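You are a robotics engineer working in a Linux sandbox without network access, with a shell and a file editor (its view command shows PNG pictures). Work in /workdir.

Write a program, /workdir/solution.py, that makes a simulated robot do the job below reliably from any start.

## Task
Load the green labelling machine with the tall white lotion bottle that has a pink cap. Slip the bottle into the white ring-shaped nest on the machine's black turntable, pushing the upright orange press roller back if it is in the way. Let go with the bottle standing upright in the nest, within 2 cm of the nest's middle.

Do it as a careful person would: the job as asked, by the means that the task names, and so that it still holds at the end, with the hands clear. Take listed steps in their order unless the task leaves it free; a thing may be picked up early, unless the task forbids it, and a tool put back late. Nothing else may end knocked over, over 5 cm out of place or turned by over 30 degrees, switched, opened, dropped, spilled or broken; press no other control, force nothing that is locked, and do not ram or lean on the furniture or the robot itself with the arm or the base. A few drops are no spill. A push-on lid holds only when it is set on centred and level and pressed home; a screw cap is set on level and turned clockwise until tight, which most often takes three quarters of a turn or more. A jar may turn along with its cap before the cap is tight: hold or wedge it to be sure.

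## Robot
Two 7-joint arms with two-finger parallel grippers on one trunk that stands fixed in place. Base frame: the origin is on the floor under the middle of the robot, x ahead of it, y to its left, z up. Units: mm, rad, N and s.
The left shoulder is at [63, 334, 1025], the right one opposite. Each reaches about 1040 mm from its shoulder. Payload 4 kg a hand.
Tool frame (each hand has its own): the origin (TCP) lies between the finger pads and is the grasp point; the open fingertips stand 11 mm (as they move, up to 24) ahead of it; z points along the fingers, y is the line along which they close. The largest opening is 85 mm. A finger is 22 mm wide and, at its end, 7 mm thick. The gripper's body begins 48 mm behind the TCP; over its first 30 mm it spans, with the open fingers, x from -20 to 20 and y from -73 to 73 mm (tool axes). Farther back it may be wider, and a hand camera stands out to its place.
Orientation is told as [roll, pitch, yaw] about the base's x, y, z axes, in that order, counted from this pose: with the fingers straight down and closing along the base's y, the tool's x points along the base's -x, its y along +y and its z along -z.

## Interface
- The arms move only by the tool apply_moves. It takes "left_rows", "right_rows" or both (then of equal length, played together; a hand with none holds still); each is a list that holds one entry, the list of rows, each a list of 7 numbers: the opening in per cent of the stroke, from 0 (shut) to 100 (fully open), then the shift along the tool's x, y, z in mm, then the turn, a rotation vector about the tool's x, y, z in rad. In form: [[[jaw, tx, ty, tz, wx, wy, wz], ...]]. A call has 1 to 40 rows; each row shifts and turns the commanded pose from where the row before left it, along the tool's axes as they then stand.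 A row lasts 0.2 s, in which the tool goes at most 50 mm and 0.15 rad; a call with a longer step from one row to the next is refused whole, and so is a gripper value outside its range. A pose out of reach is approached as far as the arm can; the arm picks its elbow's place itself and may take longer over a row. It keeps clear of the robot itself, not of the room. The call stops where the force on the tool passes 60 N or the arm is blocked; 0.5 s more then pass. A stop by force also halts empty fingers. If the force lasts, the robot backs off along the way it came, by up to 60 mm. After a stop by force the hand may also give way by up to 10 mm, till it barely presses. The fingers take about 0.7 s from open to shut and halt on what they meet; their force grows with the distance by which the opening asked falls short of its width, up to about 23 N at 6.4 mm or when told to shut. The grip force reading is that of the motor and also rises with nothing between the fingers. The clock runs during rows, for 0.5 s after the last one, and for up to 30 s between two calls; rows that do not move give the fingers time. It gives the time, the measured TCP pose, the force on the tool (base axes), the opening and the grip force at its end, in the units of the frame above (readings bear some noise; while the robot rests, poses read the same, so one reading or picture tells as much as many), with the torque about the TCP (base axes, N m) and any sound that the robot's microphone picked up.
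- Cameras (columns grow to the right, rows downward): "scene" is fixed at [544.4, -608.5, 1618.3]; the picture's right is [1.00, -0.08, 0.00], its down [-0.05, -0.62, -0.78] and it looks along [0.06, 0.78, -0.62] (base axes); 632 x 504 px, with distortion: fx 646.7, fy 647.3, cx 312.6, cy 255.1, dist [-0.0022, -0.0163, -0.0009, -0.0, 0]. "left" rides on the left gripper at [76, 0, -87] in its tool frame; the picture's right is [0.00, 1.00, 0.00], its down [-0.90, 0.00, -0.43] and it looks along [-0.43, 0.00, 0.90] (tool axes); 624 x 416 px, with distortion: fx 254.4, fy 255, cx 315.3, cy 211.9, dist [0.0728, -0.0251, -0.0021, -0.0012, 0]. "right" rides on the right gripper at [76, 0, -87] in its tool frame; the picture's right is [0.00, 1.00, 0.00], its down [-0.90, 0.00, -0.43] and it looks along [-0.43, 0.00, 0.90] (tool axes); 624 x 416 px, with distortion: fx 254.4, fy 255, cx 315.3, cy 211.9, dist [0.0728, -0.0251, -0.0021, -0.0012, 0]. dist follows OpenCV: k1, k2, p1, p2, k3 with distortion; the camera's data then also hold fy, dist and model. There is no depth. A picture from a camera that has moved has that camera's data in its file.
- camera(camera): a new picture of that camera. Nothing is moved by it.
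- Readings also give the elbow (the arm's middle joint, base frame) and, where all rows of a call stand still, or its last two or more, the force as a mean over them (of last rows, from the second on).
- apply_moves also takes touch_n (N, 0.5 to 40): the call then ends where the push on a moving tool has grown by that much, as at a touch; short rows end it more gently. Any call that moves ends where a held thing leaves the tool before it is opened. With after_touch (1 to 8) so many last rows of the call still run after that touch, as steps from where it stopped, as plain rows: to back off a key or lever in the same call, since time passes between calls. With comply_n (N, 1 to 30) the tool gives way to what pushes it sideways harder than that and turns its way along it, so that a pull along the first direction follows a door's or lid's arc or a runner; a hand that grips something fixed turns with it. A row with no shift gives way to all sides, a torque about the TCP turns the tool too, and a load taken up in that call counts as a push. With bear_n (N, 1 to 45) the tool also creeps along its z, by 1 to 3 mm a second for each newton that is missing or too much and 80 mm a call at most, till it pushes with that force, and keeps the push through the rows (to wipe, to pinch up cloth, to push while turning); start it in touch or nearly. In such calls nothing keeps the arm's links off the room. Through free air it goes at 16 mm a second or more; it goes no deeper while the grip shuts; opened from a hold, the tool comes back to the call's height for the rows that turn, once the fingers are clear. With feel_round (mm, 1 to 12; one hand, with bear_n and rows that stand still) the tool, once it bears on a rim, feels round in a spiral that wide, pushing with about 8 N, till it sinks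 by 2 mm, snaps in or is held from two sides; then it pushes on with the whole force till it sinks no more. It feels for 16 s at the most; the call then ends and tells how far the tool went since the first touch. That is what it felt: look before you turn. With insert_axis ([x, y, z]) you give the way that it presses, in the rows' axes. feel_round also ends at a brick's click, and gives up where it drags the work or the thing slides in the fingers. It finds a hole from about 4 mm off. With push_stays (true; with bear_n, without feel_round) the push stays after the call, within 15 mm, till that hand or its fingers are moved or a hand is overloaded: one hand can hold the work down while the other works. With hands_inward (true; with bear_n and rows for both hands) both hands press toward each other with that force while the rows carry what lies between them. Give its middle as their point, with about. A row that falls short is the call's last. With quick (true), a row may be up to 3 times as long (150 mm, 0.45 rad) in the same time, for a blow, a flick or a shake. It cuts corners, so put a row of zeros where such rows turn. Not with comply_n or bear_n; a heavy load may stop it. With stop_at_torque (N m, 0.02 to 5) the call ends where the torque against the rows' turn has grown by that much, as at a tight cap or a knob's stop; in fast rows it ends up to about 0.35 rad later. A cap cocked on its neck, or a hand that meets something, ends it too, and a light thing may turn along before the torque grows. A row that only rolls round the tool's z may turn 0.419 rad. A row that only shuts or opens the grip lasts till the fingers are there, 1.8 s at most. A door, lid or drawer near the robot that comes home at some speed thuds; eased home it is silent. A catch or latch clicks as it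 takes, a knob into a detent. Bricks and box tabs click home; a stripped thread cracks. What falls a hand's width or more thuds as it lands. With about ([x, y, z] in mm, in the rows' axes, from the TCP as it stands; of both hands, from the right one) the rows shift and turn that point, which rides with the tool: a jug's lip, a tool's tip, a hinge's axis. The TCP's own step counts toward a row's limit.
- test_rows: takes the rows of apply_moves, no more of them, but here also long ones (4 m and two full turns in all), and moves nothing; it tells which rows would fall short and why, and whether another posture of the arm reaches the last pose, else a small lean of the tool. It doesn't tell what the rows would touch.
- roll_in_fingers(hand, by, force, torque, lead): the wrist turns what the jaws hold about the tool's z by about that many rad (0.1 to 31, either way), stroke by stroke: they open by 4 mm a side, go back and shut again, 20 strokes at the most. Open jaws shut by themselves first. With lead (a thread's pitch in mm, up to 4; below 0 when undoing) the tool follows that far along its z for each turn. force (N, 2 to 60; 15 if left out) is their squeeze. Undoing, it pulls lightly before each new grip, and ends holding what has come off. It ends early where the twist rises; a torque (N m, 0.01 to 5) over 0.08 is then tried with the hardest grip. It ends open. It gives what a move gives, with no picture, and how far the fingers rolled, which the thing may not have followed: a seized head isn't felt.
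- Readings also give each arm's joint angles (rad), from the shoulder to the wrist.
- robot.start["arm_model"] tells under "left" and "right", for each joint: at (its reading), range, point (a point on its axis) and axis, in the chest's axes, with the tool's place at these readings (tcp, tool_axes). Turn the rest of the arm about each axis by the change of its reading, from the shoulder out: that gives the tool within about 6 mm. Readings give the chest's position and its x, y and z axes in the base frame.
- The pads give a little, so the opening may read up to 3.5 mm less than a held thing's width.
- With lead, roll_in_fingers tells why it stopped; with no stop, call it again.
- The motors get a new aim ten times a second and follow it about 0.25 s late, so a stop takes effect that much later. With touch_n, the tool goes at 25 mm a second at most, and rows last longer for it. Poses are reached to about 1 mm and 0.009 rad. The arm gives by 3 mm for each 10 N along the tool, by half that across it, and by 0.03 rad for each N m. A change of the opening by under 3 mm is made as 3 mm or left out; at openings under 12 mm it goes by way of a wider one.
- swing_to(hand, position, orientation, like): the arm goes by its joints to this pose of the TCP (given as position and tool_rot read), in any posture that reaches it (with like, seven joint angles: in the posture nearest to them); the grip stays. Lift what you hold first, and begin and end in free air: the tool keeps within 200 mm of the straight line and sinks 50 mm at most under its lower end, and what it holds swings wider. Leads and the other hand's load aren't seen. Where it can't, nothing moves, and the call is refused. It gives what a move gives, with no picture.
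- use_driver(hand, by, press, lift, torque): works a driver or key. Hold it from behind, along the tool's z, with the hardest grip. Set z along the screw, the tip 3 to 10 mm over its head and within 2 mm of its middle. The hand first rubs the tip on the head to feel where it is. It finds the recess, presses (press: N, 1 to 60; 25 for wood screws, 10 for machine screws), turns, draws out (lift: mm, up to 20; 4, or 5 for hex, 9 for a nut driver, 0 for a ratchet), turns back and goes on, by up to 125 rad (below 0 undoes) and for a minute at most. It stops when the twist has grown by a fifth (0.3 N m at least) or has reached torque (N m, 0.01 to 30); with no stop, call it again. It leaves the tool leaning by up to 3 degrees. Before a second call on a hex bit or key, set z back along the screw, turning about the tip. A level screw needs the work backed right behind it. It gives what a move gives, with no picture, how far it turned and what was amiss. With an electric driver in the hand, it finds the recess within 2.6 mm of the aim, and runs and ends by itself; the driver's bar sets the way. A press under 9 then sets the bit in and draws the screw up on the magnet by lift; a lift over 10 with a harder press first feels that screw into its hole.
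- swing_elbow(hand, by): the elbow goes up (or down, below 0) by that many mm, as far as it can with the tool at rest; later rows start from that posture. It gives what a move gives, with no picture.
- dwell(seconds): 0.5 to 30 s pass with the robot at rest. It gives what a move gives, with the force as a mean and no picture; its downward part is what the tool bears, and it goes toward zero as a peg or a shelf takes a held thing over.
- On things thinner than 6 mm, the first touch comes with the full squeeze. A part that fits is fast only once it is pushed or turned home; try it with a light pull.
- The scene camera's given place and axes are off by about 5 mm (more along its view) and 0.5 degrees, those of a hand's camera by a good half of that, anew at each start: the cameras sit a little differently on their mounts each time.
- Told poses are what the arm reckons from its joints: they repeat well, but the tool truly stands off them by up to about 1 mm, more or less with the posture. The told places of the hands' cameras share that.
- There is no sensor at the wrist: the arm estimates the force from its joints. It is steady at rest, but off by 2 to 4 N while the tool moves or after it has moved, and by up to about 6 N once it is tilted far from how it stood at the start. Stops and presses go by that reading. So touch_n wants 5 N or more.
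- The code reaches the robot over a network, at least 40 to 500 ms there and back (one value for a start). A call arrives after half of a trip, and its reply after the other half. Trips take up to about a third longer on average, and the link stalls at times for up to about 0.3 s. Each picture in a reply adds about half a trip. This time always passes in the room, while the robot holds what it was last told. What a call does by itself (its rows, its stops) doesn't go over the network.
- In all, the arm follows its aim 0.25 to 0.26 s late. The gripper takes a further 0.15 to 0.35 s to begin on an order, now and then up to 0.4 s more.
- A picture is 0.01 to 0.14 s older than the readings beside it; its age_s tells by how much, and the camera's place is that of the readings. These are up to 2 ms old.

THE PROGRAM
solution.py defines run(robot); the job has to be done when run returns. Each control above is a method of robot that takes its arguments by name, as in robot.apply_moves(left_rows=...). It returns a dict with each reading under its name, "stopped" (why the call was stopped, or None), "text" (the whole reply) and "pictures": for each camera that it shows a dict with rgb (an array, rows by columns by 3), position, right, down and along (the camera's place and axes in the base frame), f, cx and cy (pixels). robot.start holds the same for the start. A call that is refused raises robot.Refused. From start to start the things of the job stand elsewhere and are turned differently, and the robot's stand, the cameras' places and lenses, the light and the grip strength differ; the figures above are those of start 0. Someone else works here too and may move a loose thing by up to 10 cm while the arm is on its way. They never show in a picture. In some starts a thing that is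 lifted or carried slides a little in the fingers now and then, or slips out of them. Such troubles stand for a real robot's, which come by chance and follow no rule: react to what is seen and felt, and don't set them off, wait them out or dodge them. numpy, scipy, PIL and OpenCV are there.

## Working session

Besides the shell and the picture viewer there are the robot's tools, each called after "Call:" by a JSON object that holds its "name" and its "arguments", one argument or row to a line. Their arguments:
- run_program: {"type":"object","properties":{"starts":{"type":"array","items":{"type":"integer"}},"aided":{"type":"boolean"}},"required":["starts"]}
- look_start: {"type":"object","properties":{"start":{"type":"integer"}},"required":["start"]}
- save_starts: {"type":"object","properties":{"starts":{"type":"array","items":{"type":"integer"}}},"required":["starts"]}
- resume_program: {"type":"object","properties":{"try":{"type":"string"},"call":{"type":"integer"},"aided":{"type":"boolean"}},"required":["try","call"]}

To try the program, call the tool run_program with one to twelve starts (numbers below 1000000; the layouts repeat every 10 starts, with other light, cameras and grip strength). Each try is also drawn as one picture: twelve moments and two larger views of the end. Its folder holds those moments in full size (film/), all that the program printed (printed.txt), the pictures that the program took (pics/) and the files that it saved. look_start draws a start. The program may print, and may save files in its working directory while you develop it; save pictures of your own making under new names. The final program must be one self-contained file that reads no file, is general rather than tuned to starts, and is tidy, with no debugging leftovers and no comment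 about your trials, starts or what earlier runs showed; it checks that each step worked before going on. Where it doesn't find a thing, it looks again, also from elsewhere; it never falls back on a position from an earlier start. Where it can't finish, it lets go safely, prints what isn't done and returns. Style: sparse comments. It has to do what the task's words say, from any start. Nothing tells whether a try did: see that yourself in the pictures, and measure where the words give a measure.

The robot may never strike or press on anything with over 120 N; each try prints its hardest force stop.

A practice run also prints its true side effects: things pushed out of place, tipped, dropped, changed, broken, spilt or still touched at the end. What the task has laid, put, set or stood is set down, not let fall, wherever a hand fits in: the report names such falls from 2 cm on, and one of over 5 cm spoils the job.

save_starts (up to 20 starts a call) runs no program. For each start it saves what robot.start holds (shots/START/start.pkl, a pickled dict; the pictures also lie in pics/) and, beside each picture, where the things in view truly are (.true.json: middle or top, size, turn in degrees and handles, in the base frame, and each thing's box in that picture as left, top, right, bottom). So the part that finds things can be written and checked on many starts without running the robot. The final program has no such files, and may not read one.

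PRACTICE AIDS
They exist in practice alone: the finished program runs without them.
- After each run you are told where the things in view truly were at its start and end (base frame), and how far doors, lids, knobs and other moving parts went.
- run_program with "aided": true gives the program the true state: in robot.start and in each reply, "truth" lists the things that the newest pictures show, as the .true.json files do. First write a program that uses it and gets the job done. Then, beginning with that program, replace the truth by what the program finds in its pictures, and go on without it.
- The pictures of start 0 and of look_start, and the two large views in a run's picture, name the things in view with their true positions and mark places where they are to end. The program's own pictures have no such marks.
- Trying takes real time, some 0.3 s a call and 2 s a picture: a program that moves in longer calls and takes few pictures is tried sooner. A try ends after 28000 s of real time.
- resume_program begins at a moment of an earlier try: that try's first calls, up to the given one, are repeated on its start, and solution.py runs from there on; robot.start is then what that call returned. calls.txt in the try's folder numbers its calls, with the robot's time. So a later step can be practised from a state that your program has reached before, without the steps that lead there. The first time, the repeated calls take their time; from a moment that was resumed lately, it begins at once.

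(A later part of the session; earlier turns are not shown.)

```bash
cd /workdir && ls && cat build.sh && cat p1_vision.py p2_find.py
```

```text
__pycache__
base.py
build.sh
dev_roller.py
dev_tail.py
dev_tip.py
dv.py
ev.py
explore.py
kin.py
mont.py
p1_vision.py
p2_find.py
p3_arm.py
p4_plan.py
p5_job.py
pics
runs
shots
solution.py
start0
t1.py
t10.py
t11.py
t2.py
t3.py
t4.py
t5.py
t6.py
t7.py
t8.py
t9.py
tr.sh
util.py
vis0.py
#!/bin/bash
# build.sh [extra files]: concatenates the parts into solution.py
cat p1_vision.py p2_find.py p3_arm.py p4_plan.py p5_job.py "$@" > solution.py && python -m py_compile solution.py
"""Stand the lotion bottle in the nest of the labelling machine. Units: mm, rad, N; base frame."""
from collections import namedtuple
from contextlib import suppress
from functools import lru_cache
from itertools import product

import cv2
import numpy as np
from scipy.ndimage import map_coordinates
from scipy.spatial.transform import Rotation

UP = np.array([0.0, 0.0, 1.0])

# Round parts as (height, radius) profiles: the bottle's from its foot, the machine's from the nest's floor.
BODY = ((0, 21.0), (0.6, 22.2), (2, 22.7), (106, 22.7), (110, 21.5))
CAP = ((122.5, 14.75), (139.7, 14.75), (140, 14.6))
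ROLLER = ((22, 7.8), (100, 7.8))
BODY_RADIUS, CAP_MIDDLE = 23.0, 131.5
RING_INNER, RING_OUTER, RING_HEIGHT = 25.0, 31.0, 20.0
ROLLER_BACK = 44.0
BENCH_LEVEL, DECK_LEVEL = -92.0, -7.0

# The machine as boxes (x0, x1, y0, y1, top) round the nest's floor, x pointing to the roller.
MACHINE = np.array([(-70, 170, -135, 225, DECK_LEVEL),  # housing
                    (-30, 30, -230, -135, 25),          # crank
                    (-31, 31, -31, 31, RING_HEIGHT),    # nest
                    (40, 145, 0, 205, 55),              # label roll, tape and spool
                    (36, 135, -16, 16, 123)])           # roller and gantry
# The part of the bench beside and before the machine where a fallen bottle is set down, in the same axes.
WORK_AREA = ((-150, -60), (60, 380))

TOOL_DOWN = np.diag([-1.0, 1.0, -1.0])
STROKE, UPPER_ARM, FOREARM, WRIST_BACK = 85.0, 421.0, 314.0, 310.0
REACH, WRIST_BEND = (300.0, 720.0), 1.95
ELBOW_OUT = [-1.6, 0.33, -1.85, 1.82, 0.13, 0.29, 0.19]
TILT, GRIP_HEIGHT = np.radians(25), 82.0
TRAVEL_LEVEL = 175.0
# Poses high over the bench: x, y outward, z, yaw outward.
LOOKOUTS = ((590, 270, 1260, -0.35), (540, 380, 1290, 0.1), (640, 200, 1280, -0.6), (480, 300, 1250, -0.8))
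PARKED = (560, 400, 1260, -0.5)
ATTEMPTS = 10

Pose = namedtuple("Pose", "foot axis")
Blob = namedtuple("Blob", "centre area width")
Plan = namedtuple("Plan", "cost arm opening before grip goal")


def unit(v):
    v = np.asarray(v, float)
    return v / np.maximum(np.linalg.norm(v, axis=-1, keepdims=True), 1e-9)


def flat(v):
    return np.asarray(v, float) * [1, 1, 0]


def level_way(yaw):
    return np.array([np.cos(yaw), np.sin(yaw), 0.0])


def yaw_of(v):
    return float(np.arctan2(v[1], v[0]))


def angle_between(a, b):
    return float(np.arccos(np.clip(unit(a) @ unit(b), -1, 1)))


def turned(v, rotvec):
    return Rotation.from_rotvec(rotvec).apply(v)


def circle(pose, height, radius, count=48):
    u = unit(np.cross(pose.axis, UP if abs(pose.axis[2]) < 0.7 else [1, 0, 0]))
    t = np.linspace(0, 2 * np.pi, count, endpoint=False)[:, None]
    return pose.foot + height * pose.axis + radius * (np.cos(t) * u + np.sin(t) * np.cross(pose.axis, u))


class View:
    """A white-balanced picture with its camera model and colour maps."""

    def __init__(self, picture):
        self.origin = np.array(picture["position"], float)
        u, _, vt = np.linalg.svd(np.array([picture["right"], picture["down"], picture["along"]], float))
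        self.axes = u @ vt
        self.f = float(picture["f"])
        self.matrix = np.array([[self.f, 0, picture["cx"]], [0, picture.get("fy", self.f), picture["cy"]], [0, 0, 1]])
        self.dist = np.array(picture.get("dist", np.zeros(5)), float)
        rgb = self._balanced(np.asarray(picture["rgb"], np.float32))
        self.light = rgb.min(2) / max(np.percentile(rgb.min(2), 95), 1)
        smooth = cv2.GaussianBlur(rgb, (0, 0), 0.8)
        r, g, b = np.moveaxis(smooth, 2, 0) / (smooth.max(2) + 15)
        self.pink = np.clip(np.minimum(r - g + 2 * (b - g), 4 * (r - g)) / 0.45, 0, 1) * (g > 0.4) * (self.light > 0.2)
        self.orange = np.clip(np.minimum((r - g - 0.05) / 0.4, (g - b) / 0.12), 0, 1)
        self.green = np.clip(np.minimum((g - r) / 0.25, (g - b + 0.03) / 0.06), 0, 1)
        self.white = self.light * np.clip(2 - np.ptp([r, g, b], axis=0) / 0.12, 0, 1)

    @staticmethod
    def _balanced(rgb):
        px = cv2.blur(rgb, (3, 3))[::4, ::4].reshape(-1, 3)
        px = px[(px.min(1) > 50) & (px.max(1) < 250)]
        cast = np.ones(3)
        for spread in (0.25, 0.15):
            grey = px[np.ptp(px / cast, axis=1) < spread * (px / cast).max(1)]
            if len(grey) > 100:
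                cast = np.median(grey / grey.mean(1, keepdims=True), axis=0)
        clipped = np.clip((rgb.max(2, keepdims=True) - 240) / 15, 0, 1)
        return (rgb / (cast + (1 - cast) * 0.6 * clipped)).astype(np.float32)

    def project(self, points):
        c = (np.asarray(points, float) - self.origin) @ self.axes.T
        x, y = np.moveaxis(c[..., :2] / np.maximum(c[..., 2:], 1.0), -1, 0)
        r2 = np.minimum(x * x + y * y, 2.5)
        k1, k2, p1, p2, k3 = self.dist
        s = 1 + r2 * (k1 + r2 * (k2 + r2 * k3))
        xy = np.stack([x * s + 2 * p1 * x * y + p2 * (r2 + 2 * x * x),
                       y * s + 2 * p2 * x * y + p1 * (r2 + 2 * y * y)], -1)
        return np.clip(xy, -5, 5) * np.diag(self.matrix)[:2] + self.matrix[:2, 2]

    def ray(self, pixel):
        xy = cv2.undistortPoints(np.array([[pixel]], float), self.matrix, self.dist)[0, 0]
        return unit(np.append(xy, 1) @ self.axes)

    def at_height(self, pixel, z):
        ray = self.ray(pixel)
        return self.origin + ray * (z - self.origin[2]) / min(ray[2], -0.02)

    def pixel_size(self, point):
        return max((point - self.origin) @ self.axes[2], 1.0) / self.f

    def sees(self, points, margin=3):
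        uv = self.project(points)
        return np.all((uv > margin) & (uv < np.array(self.light.shape[::-1]) - margin), axis=-1)

    def read(self, layer, pixels):
        return map_coordinates(getattr(self, layer), [pixels[..., 1], pixels[..., 0]], order=1, mode="nearest")

    def region(self, pose, profile):
        """Mask of the picture that a round part covers."""
        uv = self.project(np.vstack([circle(pose, h, r, 24) for h, r in profile]))
        mask = np.zeros(self.light.shape, np.uint8)
        cv2.fillConvexPoly(mask, cv2.convexHull(np.round(uv * 16).astype(np.int32)), 1, shift=4)
        return mask


def blobs(mask, least):
    _, _, stats, centres = cv2.connectedComponentsWithStats(mask.astype(np.uint8), connectivity=4)
    found = [Blob(c, s[cv2.CC_STAT_AREA], s[cv2.CC_STAT_WIDTH]) for c, s in zip(centres[1:], stats[1:])]
    return sorted((b for b in found if b.area >= least), key=lambda b: -b.area)


def silhouette(view, pose, profile, count):
    """Evenly spread points of a convex round part's outline, and their outward normals in the picture."""
    points = np.vstack([circle(pose, h, r) for h, r in profile])
    local = (points - view.origin) @ view.axes.T
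    ideal = local[:, :2] / np.maximum(local[:, 2:], 1.0)
    hull = cv2.convexHull(ideal.astype(np.float32), returnPoints=False)[:, 0]
    hull = np.append(hull, hull[0])
    run = np.append(0, np.cumsum(np.linalg.norm(np.diff(ideal[hull], axis=0), axis=1)))
    spots = np.linspace(0, run[-1], count, endpoint=False)
    here, before, after = (np.stack([np.interp((spots + d) % max(run[-1], 1e-9), run, c) for c in points[hull].T], 1)
                           for d in np.array([0, -0.01, 0.01]) * run[-1])
    normals = unit(view.project(after) - view.project(before))[:, ::-1] * [1, -1]
    return here, normals


def cap_edges(view, pose):
    return [(*silhouette(view, pose, CAP, 60), (("pink", 1), ("light", 0.6)))]


def bottle_edges(view, pose):
    points, normals = silhouette(view, pose, BODY, 110)
    low = (points - pose.foot) @ pose.axis < BODY[-2][0] - 4
    return cap_edges(view, pose) + [(points[low], normals[low], (("light", 2), ("light", -1.2)))]


def roller_edges(view, pose):
    points, normals = silhouette(view, pose, ROLLER, 70)
    low = (points - pose.foot) @ pose.axis < ROLLER[-1][0] - 3
    return [(points[low], normals[low], (("orange", 1),))]


def ring_edges(view, pose):
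    """Those edges of the ring's top face that stand against the dark, not against the ring's own wall."""
    edges = []
    for radius, side in ((RING_INNER, -1), (RING_OUTER, 1)):
        points = circle(pose, RING_HEIGHT, radius, 90)
        away = side * unit(flat(points - pose.foot))
        uv = view.project(points)
        normals = unit(np.roll(uv, -1, 0) - np.roll(uv, 1, 0))[:, ::-1] * [1, -1]
        normals *= np.sign(np.sum(normals * (view.project(points + away) - uv), 1, keepdims=True))
        wall = np.sum(normals * (view.project(points - RING_HEIGHT * UP) - uv), 1)
        edges.append((points[wall < 0.3], normals[wall < 0.3], (("light", 1),)))
    return edges


def edge_offsets(view, points, normals, layers, reach):
    """How far along each normal one of the weighted layers falls off most, and how much to trust that."""
    steps = np.arange(-reach - 1, reach + 1.01, 0.25)
    pixels = view.project(points)[:, None] + steps[:, None] * normals[:, None]
    values = np.array([weight * view.read(layer, pixels) for layer, weight in layers])
    fall, steps = (values[..., :-8] - values[..., 8:]).max(0), steps[4:-4]
    peak = np.argmax(fall * np.exp(-0.5 * (steps / reach) ** 2), 1)
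    height = fall[np.arange(len(fall)), peak]
    share = np.clip(fall - 0.6 * height[:, None], 0, None) * (np.abs(steps - steps[peak, None]) < 1.6) + 1e-9
    trust = np.clip(height / 0.16 - 0.2, 0, 1) * view.sees(points)
    return share @ steps / share.sum(1), trust


def fit_edges(views, edges_of, pose, shifts, turns=(), reach=6.0):
    """Move a pose along the shifts and about the turns till its edges lie on the pictures' edges.

    A shift's or turn's length is how uncertain it is. Returns the pose and the share of edges that match.
    """
    motions = [(s, np.zeros(3)) for s in shifts] + [(np.zeros(3), t) for t in turns]
    done = np.zeros(len(motions))
    for span in reach * np.array([1, 1, 0.7, 0.5, 0.35, 0.25, 0.25]):
        pivot = pose.foot + CAP_MIDDLE * pose.axis
        slopes, offsets, trusts = [], [], []
        for view in views:
            width = max(2.0, span / view.pixel_size(pivot - 60 * pose.axis))
            for points, normals, layers in edges_of(view, pose):
                uv = view.project(points)
                moved = [view.project(points + 1e-3 * (s + np.cross(t, points - pivot))) for s, t in motions]
                slopes.append(np.stack([np.sum(normals * (m - uv), 1) * 1e3 for m in moved], 1))
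                offset, trust = edge_offsets(view, points, normals, layers, width)
                offsets.append(offset)
                trusts.append(trust)
        parts = np.cumsum([len(o) for o in offsets])[:-1]
        slopes, offsets, trusts = np.vstack(slopes), np.concatenate(offsets), np.concatenate(trusts)
        step = np.zeros(len(motions))
        for scale in (8, 4, 2, 1, 0.7):
            weight = 0.3 * trusts / (1 + ((offsets - slopes @ step) / scale) ** 2) ** 2
            step = np.linalg.solve(slopes.T * weight @ slopes + np.eye(len(step)), slopes.T * weight @ offsets - done)
        done += step
        shift, turn = np.tensordot(step, np.array(motions), 1)
        axis = turned(pose.axis, turn)
        pose = Pose(pivot + shift - CAP_MIDDLE * axis, axis)
    matches = np.split((np.abs(offsets - slopes @ step) < 1.2) & (trusts > 0.3), parts)
    return pose, float(np.mean([m.sum() / max(len(m), 25) for m in matches]))



class Machine(namedtuple("Machine", "nest heading roller")):
    """The nest's floor, the yaw from there to the roller, and the roller's distance from the nest's middle."""

    def local(self, points):
        way = level_way(self.heading)
        return (np.reshape(points, (-1, 3)) - self.nest) @ np.array([way, (-way[1], way[0], 0), UP]).T

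    def at_level(self, point, level):
        return flat(point) + (self.nest[2] + level) * UP

    def gaps(self, points):
        """Distance of each point from each of the machine's boxes, below 0 inside."""
        x, y, z = self.local(points).T[:, :, None]
        out = np.stack([np.maximum(MACHINE[:, 0] - x, x - MACHINE[:, 1]),
                        np.maximum(MACHINE[:, 2] - y, y - MACHINE[:, 3]), z - MACHINE[:, 4]])
        return np.linalg.norm(np.maximum(out, 0), axis=0) + np.minimum(out.max(0), 0)


def in_workspace(point):
    return 350 < point[0] < 1250 and abs(point[1]) < 750 and 650 < point[2] < 1250


def ring_score(view, nests):
    """How much each place looks like a white ring, dark inside and outside, on green."""
    near = unit(flat(view.origin - nests))[:, None]
    side = np.cross(near, UP)

    def read(layer, radius, height, degrees):
        t = np.radians(degrees)[:, None]
        points = nests[:, None] + height * UP + radius * (np.cos(t) * near + np.sin(t) * side)
        return view.read(layer, view.project(points))

    rim = np.sort(read("white", 28, RING_HEIGHT, np.arange(0, 360, 20)), 1)[:, 2:8].mean(1)
    inside = read("light", 18, RING_HEIGHT, np.arange(-50, 51, 25)).mean(1)
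    outside = np.sort(read("light", 37, RING_HEIGHT, np.arange(80, 281, 20)), 1)[:, 4:9].mean(1)
    green = read("green", 55, DECK_LEVEL, np.arange(-90, 91, 15)).mean(1)
    return (rim - np.maximum(inside, outside)) * np.minimum(green / 0.5, 1) * view.sees(nests)


def find_nest(views):
    """The middle of the nest's floor, or None."""
    found = []
    for view in views:
        on_green = cv2.blur(view.green, (71, 71)) > 0.15
        dark = (view.light < 0.38) & (view.green < 0.4) & on_green
        for blob in blobs(dark, 15)[:40]:
            ray = view.ray(blob.centre)
            centres = view.origin + np.geomspace(120, 1400, 100)[:, None] * ray - RING_HEIGHT / 2 * UP
            nests = np.array([c for c in centres if in_workspace(c)]).reshape(-1, 3)
            scores = ring_score(view, nests) if len(nests) else [0]
            if max(scores) > 0.12:
                pose, match = fit_edges([view], ring_edges, Pose(nests[np.argmax(scores)], UP), 40 * np.eye(3))
                found.append((match * ring_score(view, pose.foot[None])[0], match, pose, view))
    found = sorted((f for f in found if f[0] > 0.12 and f[1] > 0.7), key=lambda f: -f[0])
    if not found:
        return None
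    best = found[0][2].foot
    rays = [(view.origin, unit(pose.foot - view.origin)) for _, _, pose, view in found
            if np.linalg.norm(pose.foot - best) < 0.12 * np.linalg.norm(best - view.origin)]
    across = [np.eye(3) - np.outer(ray, ray) for _, ray in rays]
    return np.linalg.solve(sum(across) + 0.005 * np.eye(3),
                           sum(a @ origin for a, (origin, _) in zip(across, rays)) + 0.005 * best)


def find_machine(views, nest):
    """The machine's pose, told by where the roller stands beside the nest, or None."""
    spots = nest + np.array([(x, y, 0) for x, y in product(np.arange(-60, 61, 2.0), repeat=2)])
    column = spots[:, None] + np.linspace(28, 94, 8)[:, None] * UP
    scores = sum(view.read("orange", view.project(column)).mean(1) for view in views)
    if scores.max() < 0.5:
        return None
    guess = Pose(spots[scores > 0.92 * scores.max()].mean(0), UP)
    pose, match = fit_edges(views, roller_edges, guess, 10 * np.eye(3)[:2], reach=4)
    way = flat(pose.foot - nest)
    distance = float(np.linalg.norm(way))
    return Machine(nest, yaw_of(way), distance) if match > 0.3 and 8 < distance < ROLLER_BACK + 15 else None


def cap_score(view, cap):
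    """How pink the picture is at a supposed cap, and not round it. Glare may whiten the greater part of it."""
    facing = Pose(cap, unit(view.origin - cap))
    pixels = view.project([circle(facing, 0, r, 12) for r in (6, 11, 24)])
    pink = np.minimum(view.read("pink", pixels) / 0.5, 1)
    glare = np.clip((view.read("light", pixels) - 0.75) / 0.2, 0, 1)
    inner = np.maximum(pink, glare)[:2].mean() * min(pink[:2].mean() / 0.2, 1)
    return (inner - pink[2].mean()) * view.sees(cap)


def body_score(view, pose):
    """How much the white body stands out at a supposed bottle."""
    spine = pose.foot + np.linspace(8, 100, 12)[:, None] * pose.axis
    side = unit(np.cross(spine - view.origin, pose.axis))
    inner, outer = (view.read("white", view.project([spine + r * side, spine - r * side])) for r in (17, 29))
    return np.clip(inner - outer, -0.05, 0.2).mean() + 0.1 * inner.mean()


def lean_of(pose):
    return angle_between(pose.axis, UP)


def is_upright(pose):
    return lean_of(pose) < 0.15


def fit_bottle(view, pose):
    """Refine the pose of a bottle that stands, leans or lies. Its match is 0 unless the cap shows."""
    shifts = np.diag([20, 20, 8])
    tipping = 0.15 if lean_of(pose) < 1.45 else 0.03
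    turns = () if is_upright(pose) else (0.2 * UP, tipping * unit(np.cross(pose.axis, UP)))
    pose, _ = fit_edges([view], cap_edges, pose, shifts * [1, 1, 0.3])
    pose, match = fit_edges([view], bottle_edges, pose, shifts, turns)
    return pose, match * (cap_score(view, pose.foot + CAP_MIDDLE * pose.axis) > 0.6)


def cap_places(view, spot):
    """Where a cap's middle is if all of it shows pink at this spot, or only its shaded side."""
    return spot, spot + 11 * unit(flat(spot - view.origin))


def bottle_guesses(view, machine, lean):
    """Poses with this lean, on the bench or the machine, that would put the cap on one of the pink blobs."""
    yaws = np.radians(np.arange(0, 360, 8)) if lean else [0]
    axes = [np.cos(lean) * UP + np.sin(lean) * level_way(yaw) for yaw in yaws]
    for blob, level in product(blobs(view.pink > 0.35, 20)[:10], (BENCH_LEVEL, DECK_LEVEL / 2)):
        height = level + CAP_MIDDLE * np.cos(lean) + BODY_RADIUS * np.sin(lean)
        spot = view.at_height(blob.centre, machine.nest[2] + height)
        if not (in_workspace(spot) and 120 < blob.area * view.pixel_size(spot) ** 2 < 1900):
            continue
        for cap in cap_places(view, spot):
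            if cap_score(view, cap) < 0.45:
                continue
            pose = max((Pose(cap - CAP_MIDDLE * a, a) for a in axes), key=lambda p: body_score(view, p))
            middle = pose.foot + 50 * pose.axis
            over_deck = machine.gaps(machine.at_level(middle, BENCH_LEVEL))[0, 0] < 5
            if machine.gaps([cap, middle]).min() > 3 and over_deck == (level > BENCH_LEVEL):
                yield pose


def find_bottle(views, machine, expected=None):
    """The bottle's pose, or None."""
    if expected is not None:
        pose, match = fit_bottle(views[0], expected)
        if match > 0.8:
            return pose
    best, best_score = None, 0.0
    for lean in np.radians([0, 90, 70, 52, 34]):
        doubt = 0.15 * min(abs(lean - (lean_of(expected) if expected else 0)) / 0.5, 1) + 0.1 * np.sin(2 * lean)
        for view in views:
            for guess in bottle_guesses(view, machine, lean):
                pose, match = fit_bottle(view, guess)
                if match < 0.5:
                    continue
                others = [fit_edges([v], bottle_edges, pose, 6 * np.eye(3)) for v in views
                          if v is not view and cap_score(v, pose.foot + CAP_MIDDLE * pose.axis) > 0.5]
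                score = match + sum(m for _, m in others) + 2 * body_score(view, pose) - doubt
                if score > best_score:
                    feet = [pose.foot] + [p.foot for p, m in others if m > 0.6]
                    best, best_score = Pose(np.mean(feet, 0), pose.axis), score
        if best_score > 1.85:
            break
    return best


def find_in_hand(view, tcp, rotation, expected):
    """The pose of the bottle between the fingers, where it may have slid or swung; None if it isn't there."""
    ahead, closing, along = rotation.T
    shifts, turns = (20 * ahead, 20 * along, 5 * closing), (0.3 * closing, 0.02 * along)

    def fit(guess):
        pose, _ = fit_edges([view], cap_edges, guess, shifts, (0.1 * closing,), reach=4)
        pose, match = fit_edges([view], bottle_edges, pose, shifts, turns, reach=4)
        between = np.linalg.norm(np.cross(tcp - pose.foot, pose.axis)) < 35
        return match * between * (cap_score(view, pose.foot + CAP_MIDDLE * pose.axis) > 0.6), pose

    tries = [fit(expected)]
    if tries[0][0] < 0.75:
        for blob in blobs(view.pink > 0.35, 400)[:1]:
            ray = view.ray(blob.centre)
            spot = view.origin + ray * view.f * 2 * CAP[0][1] / blob.width / (ray @ view.axes[2])
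            for cap, swing in product(cap_places(view, spot), np.radians([0, -8, 8, -18, 18, -32, 32, -50, 50])):
                axis = turned(expected.axis, swing * closing)
                tries.append(fit(Pose(cap - CAP_MIDDLE * axis, axis)))
    match, pose = max(tries, key=lambda t: t[0])
    return pose if match > 0.4 else None


def ring_shows(view, nest, bottle):
    """Whether the ring, white against its turntable, shows round the bottle's foot."""
    covered = cv2.dilate(view.region(bottle, BODY), np.ones((5, 5), np.uint8))
    rim = view.project(circle(Pose(nest, UP), RING_HEIGHT, 28, 36))
    table = view.project(circle(Pose(nest, UP), 0, 36, 36))
    free = map_coordinates(covered, [rim[:, 1], rim[:, 0]], order=0) == 0
    bright = view.read("white", rim) > view.read("light", table) + 0.15
    return np.sum(free & bright) >= max(5, 0.5 * np.sum(free))
```

```bash
cd /workdir && cat p3_arm.py p4_plan.py
```

```text
class Setback(Exception):
    """A step didn't work; the job is taken up again from a fresh look."""


class Tool(namedtuple("Tool", "position rotation")):
    """A hand's pose; the rotation's columns are the tool's axes."""

    @property
    def along(self):
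        return self.rotation[:, 2]

    def shifted(self, shift):
        return Tool(self.position + shift, self.rotation)

    def step_to(self, other):
        """The shift and turn that lead to another pose, in this one's axes."""
        turn = Rotation.from_matrix(self.rotation.T @ other.rotation).as_rotvec()
        return np.append((other.position - self.position) @ self.rotation, turn)

    def toward(self, other, shares):
        turns = Rotation.from_rotvec(np.outer(shares, self.step_to(other)[3:])).as_matrix()
        return [Tool(self.position + s * (other.position - self.position), self.rotation @ t)
                for s, t in zip(shares, turns)]

    def local(self, bottle):
        return Pose((bottle.foot - self.position) @ self.rotation, bottle.axis @ self.rotation)

    def world(self, held):
        return Pose(self.position + self.rotation @ held.foot, self.rotation @ held.axis)


def grip_frame(way, axis=UP, tilt=TILT):
    """Tool axes for fingers that point along `way`, dipped by `tilt`, with the camera on the side of `axis`."""
    along = np.cos(tilt) * way - np.sin(tilt) * axis
    ahead = np.sin(tilt) * way + np.cos(tilt) * axis
    return np.column_stack([ahead, np.cross(along, ahead), along])


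def tool_for(held, bottle, way):
    """The pose that puts a held bottle at `bottle`, the fingers coming from across its axis along `way`."""
    forward = unit([0, 0, 1] - held.axis[2] * held.axis)
    way = unit(way - (way @ bottle.axis) * bottle.axis)
    rotation = (np.column_stack([way, np.cross(bottle.axis, way), bottle.axis])
                @ [forward, np.cross(held.axis, forward), held.axis])
    return Tool(bottle.foot - rotation @ held.foot, rotation)


@lru_cache
def hand_outline(opening):
    """Corner points of the fingers, palm, camera and wrist in the tool frame."""
    half, tip = opening / 2, 24 - 13 * (opening / STROKE) ** 2
    sections = [((-11, 11), half, tip), ((-11, 11), half + 8, tip), ((-11, 11), half + 13, tip - 36),
                ((-20, 20), half + 30, -42), ((-20, 20), 73, -70), ((-20, 20), 73, -95),
                ((-62,), 17, -85), ((-62,), 17, -122), ((65, 100), 45, -75), ((65, 100), 45, -110),
                ((-35, 35), 35, -160), ((-40, 40), 40, -230), ((-45, 45), 45, -WRIST_BACK)]
    return np.array([(x, side * y, z) for xs, y, z in sections for x in xs for side in (-1, 1)], float)


def clearance(machine, route, opening, held=None):
    """The least distance of the hand, and of a held bottle, from the machine and the bench along a route."""
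    outline = hand_outline(opening)
    if held is not None:
        outline = np.vstack([outline] + [circle(held, h, BODY_RADIUS, 8) for h in (0, 45, 90, 135)])
    tools = [route[0]]
    for a, b in zip(route, route[1:]):
        step = a.step_to(b)
        count = 1 + int(np.linalg.norm(step[:3]) / 25 + np.linalg.norm(step[3:]) / 0.15)
        tools += a.toward(b, np.arange(1, count + 1) / count)
    points = np.vstack([tool.position + outline @ tool.rotation.T for tool in tools])
    return min(machine.gaps(points).min(), points[:, 2].min() - machine.nest[2] - BENCH_LEVEL)


class Arm:
    """One arm, moved in the base frame."""

    def __init__(self, robot, side):
        self.robot, self.side = robot, side
        self.outward = 1 if side == "left" else -1
        start = robot.start
        self.shoulder = start["chest position"] + np.dot(start["arm_model"][side]["point"][1], start["chest axes"])
        self.opening = STROKE
        self.held = None      # the gripped bottle's pose in the tool frame
        self.machine = None   # as measured from close by with this hand's camera
        self.bad_grips = []
        self._note(start)
        self._first_tool, self._first_view = self.tool, View(start["pictures"][side])

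    def _note(self, reply):
        rotation = Rotation.from_euler("xyz", reply[f"{self.side}_tool_rot"]).as_matrix() @ TOOL_DOWN
        self.tool = Tool(np.array(reply[f"{self.side}_position"], float), rotation)
        self.width = reply[f"{self.side}_width"]
        return reply["stopped"]

    def _rows(self, route):
        return [[100 * self.opening / STROKE, *a.step_to(b).tolist()] for a, b in zip(route, route[1:])]

    def _play(self, route, **options):
        rows = self._rows(route)
        for first in range(0, len(rows), 40):
            stopped = self._note(self.robot.apply_moves(**{f"{self.side}_rows": [rows[first:first + 40]]}, **options))
            if stopped:
                return stopped
        return None

    def spare_reach(self, tool):
        """About how many mm the arm's stretch and the wrist's bend are from their limits."""
        line = tool.position - WRIST_BACK * tool.along - self.shoulder
        stretch = np.linalg.norm(line)
        forearm = np.arccos(np.clip((stretch ** 2 + FOREARM ** 2 - UPPER_ARM ** 2) / (2 * stretch * FOREARM), -1, 1))
        bend = angle_between(line, tool.along) - 0.8 * forearm
        return min(stretch - REACH[0], REACH[1] - stretch, 300 * (WRIST_BEND - bend))

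    def raised(self, tool, height):
        """A pose at this height, drawn toward the shoulder as far as is needed to reach it."""
        tool = tool.shifted((height - tool.position[2]) * UP)
        for _ in range(20):
            if self.spare_reach(tool) > 3:
                break
            tool = tool.shifted(10 * unit(flat(self.shoulder - tool.position + WRIST_BACK * tool.along)))
        return tool

    def would_see(self, tool, bottle):
        foot, axis = self._first_tool.world(tool.local(bottle))
        return self._first_view.sees([foot, foot + CAP_MIDDLE * axis], margin=30).all()

    def can_follow(self, route):
        try:
            reply = self.robot.test_rows(**{f"{self.side}_rows": [self._rows([self.tool] + route)]})
        except self.robot.Refused:
            return False
        return "fall short" not in reply["text"]

    def is_at(self, tool):
        step = self.tool.step_to(tool)
        return np.linalg.norm(step[:3]) < 12 and np.linalg.norm(step[3:]) < 0.06

    def slide(self, tool, step=45.0, **options):
        """Go straight to a pose, easing in and out. Returns why the move was stopped, or None."""
        whole = self.tool.step_to(tool)
        count = 1 + int(1.5 * max(np.linalg.norm(whole[:3]) / step, np.linalg.norm(whole[3:]) / 0.14))
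        t = np.linspace(0, 1, count + 1)
        stopped = self._play(self.tool.toward(tool, t * t * (3 - 2 * t)), **options)
        if self.holds and self.width < 2 * BODY_RADIUS - 8:
            self.set_jaws(0)  # the body has left the fingers: let them finish closing
        return stopped

    def shift(self, shift, step=45.0, **options):
        return self.slide(self.tool.shifted(shift), step, **options)

    def move(self, tool, step=45.0, **options):
        """Go straight to a pose that has to be reached."""
        stopped = self.slide(tool, step, **options)
        if stopped:
            raise Setback(stopped)
        if not self.is_at(tool):
            raise Setback(f"the {self.side} hand fell short")

    def swing(self, tool):
        """Go to a pose high over the bench with the elbow out; where no way is found, from part of the way."""
        angles = Rotation.from_matrix(tool.rotation @ TOOL_DOWN).as_euler("xyz")
        for share in (0.3, 0.4, 0.5, 1.0):
            try:
                self._note(self.robot.swing_to(hand=self.side, position=tool.position.tolist(),
                                               orientation=angles.tolist(), like=ELBOW_OUT))
            except self.robot.Refused:
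                self.slide(self.tool.toward(tool, [share])[0])
            if self.is_at(tool):
                return

    def high_pose(self, x, y, z, yaw):
        return Tool(np.array([x, self.outward * y, z], float), grip_frame(level_way(self.outward * yaw)))

    def set_jaws(self, opening):
        self.opening = opening
        self._play([self.tool] * 4)

    def look(self):
        return View(self.robot.camera(camera=self.side)["pictures"][self.side])

    @property
    def yaw(self):
        return yaw_of(self.tool.along)

    @property
    def holds(self):
        return self.held is not None and self.width > 12

    @property
    def bottle(self):
        return self.tool.world(self.held)

    def standing(self, foot, yaw):
        """The pose that stands the held bottle upright on this spot."""
        return tool_for(self.held, Pose(foot, UP), level_way(yaw))

    def check_hold(self):
        """Look where the bottle now sits in the fingers. Returns the picture, or None if it didn't tell."""
        if not self.holds:
            raise Setback("the bottle slipped out of the fingers")
        if self.width < 2 * CAP[0][1] + 6:
            foot, axis = self.held
            self.held = Pose(foot - (CAP_MIDDLE + foot @ axis) * axis, axis)
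        view = self.look()
        bottle = find_in_hand(view, *self.tool, self.bottle)
        if bottle is None:
            return None
        self.held = self.tool.local(bottle)
        return view


def grip_cost(arm, machine, before, grip, opening):
    """What speaks against a grip: little room, little reach, an earlier failure. Infinite if it can't be done."""
    reach = min(arm.spare_reach(before), arm.spare_reach(grip))
    if reach < 0:
        return np.inf
    room = min(clearance(machine, [before, grip], opening), clearance(machine, [grip], 2 * BODY_RADIUS))
    if room < 2:
        return np.inf
    failures = sum(np.exp(-(np.linalg.norm(grip.step_to(bad)[3:]) / 0.25) ** 2) for bad in arm.bad_grips)
    return 0.3 * max(14 - room, 0) + 0.02 * max(30 - reach, 0) + failures


def nest_yaw(arm, machine):
    """The yaw nearest to the machine's heading at which this arm reaches over the nest, or None."""
    over = machine.nest + (GRIP_HEIGHT + RING_HEIGHT + 35) * UP
    for off in sorted(np.radians(np.arange(-45, 46, 3)), key=abs):
        if arm.spare_reach(Tool(over, grip_frame(level_way(machine.heading + off)))) > 18:
            return machine.heading + off
    return None


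def standing_plans(arm, machine, bottle):
    """Grips from the side, by an arm that also reaches the nest."""
    yaw = nest_yaw(arm, machine)
    if yaw is None:
        return
    facing = yaw_of(bottle.foot - arm.shoulder)
    strain = abs(yaw - machine.heading) + np.linalg.norm(bottle.foot - arm.shoulder) / 300
    for off, tilt, higher, opening in product(np.radians(np.arange(-90, 91, 6)), (TILT, TILT / 2),
                                              (0, 7, 14), (STROKE, 68)):
        way = level_way(facing + off)
        grip = Tool(bottle.foot + (GRIP_HEIGHT + higher) * UP - 5 * way, grip_frame(way, UP, tilt))
        before = grip.shifted(30 * UP - 75 * way)
        cost = strain + abs(off) + 6 * (TILT - tilt) + 0.03 * higher + 0.02 * (STROKE - opening)
        yield Plan(cost + grip_cost(arm, machine, before, grip, opening), arm, opening, before, grip, None)


def grip_from_above(bottle, tilt, roll, height=70):
    """A grip on a fallen bottle, leaning toward its cap by `tilt` and to its side by `roll`."""
    way = turned(unit(bottle.axis[2] * bottle.axis - UP), roll * bottle.axis)
    return Tool(bottle.foot + height * bottle.axis - 11 * way, grip_frame(way, bottle.axis, tilt))


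def resting_places(arm, machine, bottle):
    """Where to put a fallen bottle, as (cost, pose, way): upright, or else lying handier than it does now."""
    x, y = np.clip(machine.local(bottle.foot + 70 * bottle.axis)[0, :2], *WORK_AREA)
    for nearer in {x, (x + WORK_AREA[0][0]) / 2, WORK_AREA[0][0]}:
        spot = machine.nest + turned([nearer, y, BENCH_LEVEL], machine.heading * UP)
        crowded = 0.05 * max(90 - machine.gaps(spot).min(), 0)
        facing = yaw_of(spot - arm.shoulder)
        for off in (0, -0.5, 0.5):
            yield crowded + abs(off), Pose(spot, UP), level_way(facing + off)
        for axis in map(level_way, facing + np.radians(np.arange(0, 360, 30))):
            pose = Pose(spot + BODY_RADIUS * UP - 70 * axis, axis)
            reach = max(arm.spare_reach(grip_from_above(pose, 0.3, roll)) for roll in (-0.14, 0.14))
            if reach > 0:
                yield 10 + crowded + 0.03 * max(80 - reach, 0), pose, -UP


def fallen_plans(arm, machine, bottle):
    """Grips from above, each with a pose of the hand at which the bottle is set down again."""
    places, grips, opening = list(resting_places(arm, machine, bottle)), [], 66
    rolls = np.radians([0, -7, 7, -14, 14, -30, 30, -50, 50, -75, 75])
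    for tilt, roll, height in product(np.radians(np.arange(-50, 51, 10)), rolls, (70, 45, 90)):
        grip = grip_from_above(bottle, tilt, roll, height)
        before = grip.shifted(-50 * grip.along)
        cost = grip_cost(arm, machine, before, grip, opening) + abs(tilt - TILT) + 0.02 * abs(height - 70)
        if cost < np.inf:
            grips.append((cost, before, grip))
    for cost, before, grip in sorted(grips, key=lambda g: g[0])[:50]:
        for place_cost, pose, way in places:
            goal = tool_for(grip.local(bottle), pose, way)
            if goal.along[2] < -0.05 and arm.spare_reach(goal.shifted(25 * UP)) > 0:
                turn = np.linalg.norm(grip.step_to(goal)[3:])
                yield Plan(cost + place_cost + 0.5 * turn, arm, opening, before, grip, goal)


def onward_route(plan, machine, bottle):
    """The hand's poses after the grip: up, and for a fallen bottle on till just over its new place; or None."""
    arm = plan.arm
    if plan.goal is None:
        return [arm.raised(plan.grip, machine.nest[2] + TRAVEL_LEVEL)]
    if clearance(machine, [plan.goal, plan.goal.shifted(-50 * plan.goal.along)], plan.opening) < 5:
        return None
    for level in (60, 120, TRAVEL_LEVEL):
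        route = [arm.raised(tool, machine.nest[2] + level) for tool in (plan.before, plan.goal)]
        route.append(plan.goal.shifted(25 * UP))
        if clearance(machine, route, 2 * BODY_RADIUS, plan.grip.local(bottle)) > 15:
            return [plan.before] + route
    return None


def overhead(plan, machine):
    """The pose from which the hand takes its first close look and comes down."""
    if plan.goal is None:
        return plan.arm.raised(plan.before, machine.nest[2] + TRAVEL_LEVEL)
    return plan.arm.raised(plan.before.shifted(-40 * plan.before.along), plan.before.position[2] + 90)


def best_plan(arms, machine, bottle):
    """The cheapest plan that keeps clear of the machine and within the joints' ranges, with its onward route."""
    propose = standing_plans if is_upright(bottle) else fallen_plans
    plans = sorted((p for arm in arms for p in propose(arm, machine, bottle) if p.cost < np.inf), key=lambda p: p.cost)
    refused = []
    for plan in plans:
        turns = np.append(*(tool.rotation for tool in (plan.grip, plan.goal or plan.grip)))
        if any(arm is plan.arm and np.linalg.norm(turns - other) < 0.3 for arm, other in refused):
            continue
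        approach = [overhead(plan, machine), plan.before]
        if not all(plan.arm.would_see(tool, bottle) for tool in approach):
            continue
        onward = onward_route(plan, machine, bottle)
        if onward is None or clearance(machine, [plan.arm.tool] + approach, plan.opening) < 5:
            continue
        if plan.arm.can_follow(approach + [plan.grip] + onward):
            return plan, onward
        refused.append((plan.arm, turns))
        if len(refused) >= 40:
            break
    raise Setback("no hand can take the bottle where it is")
```

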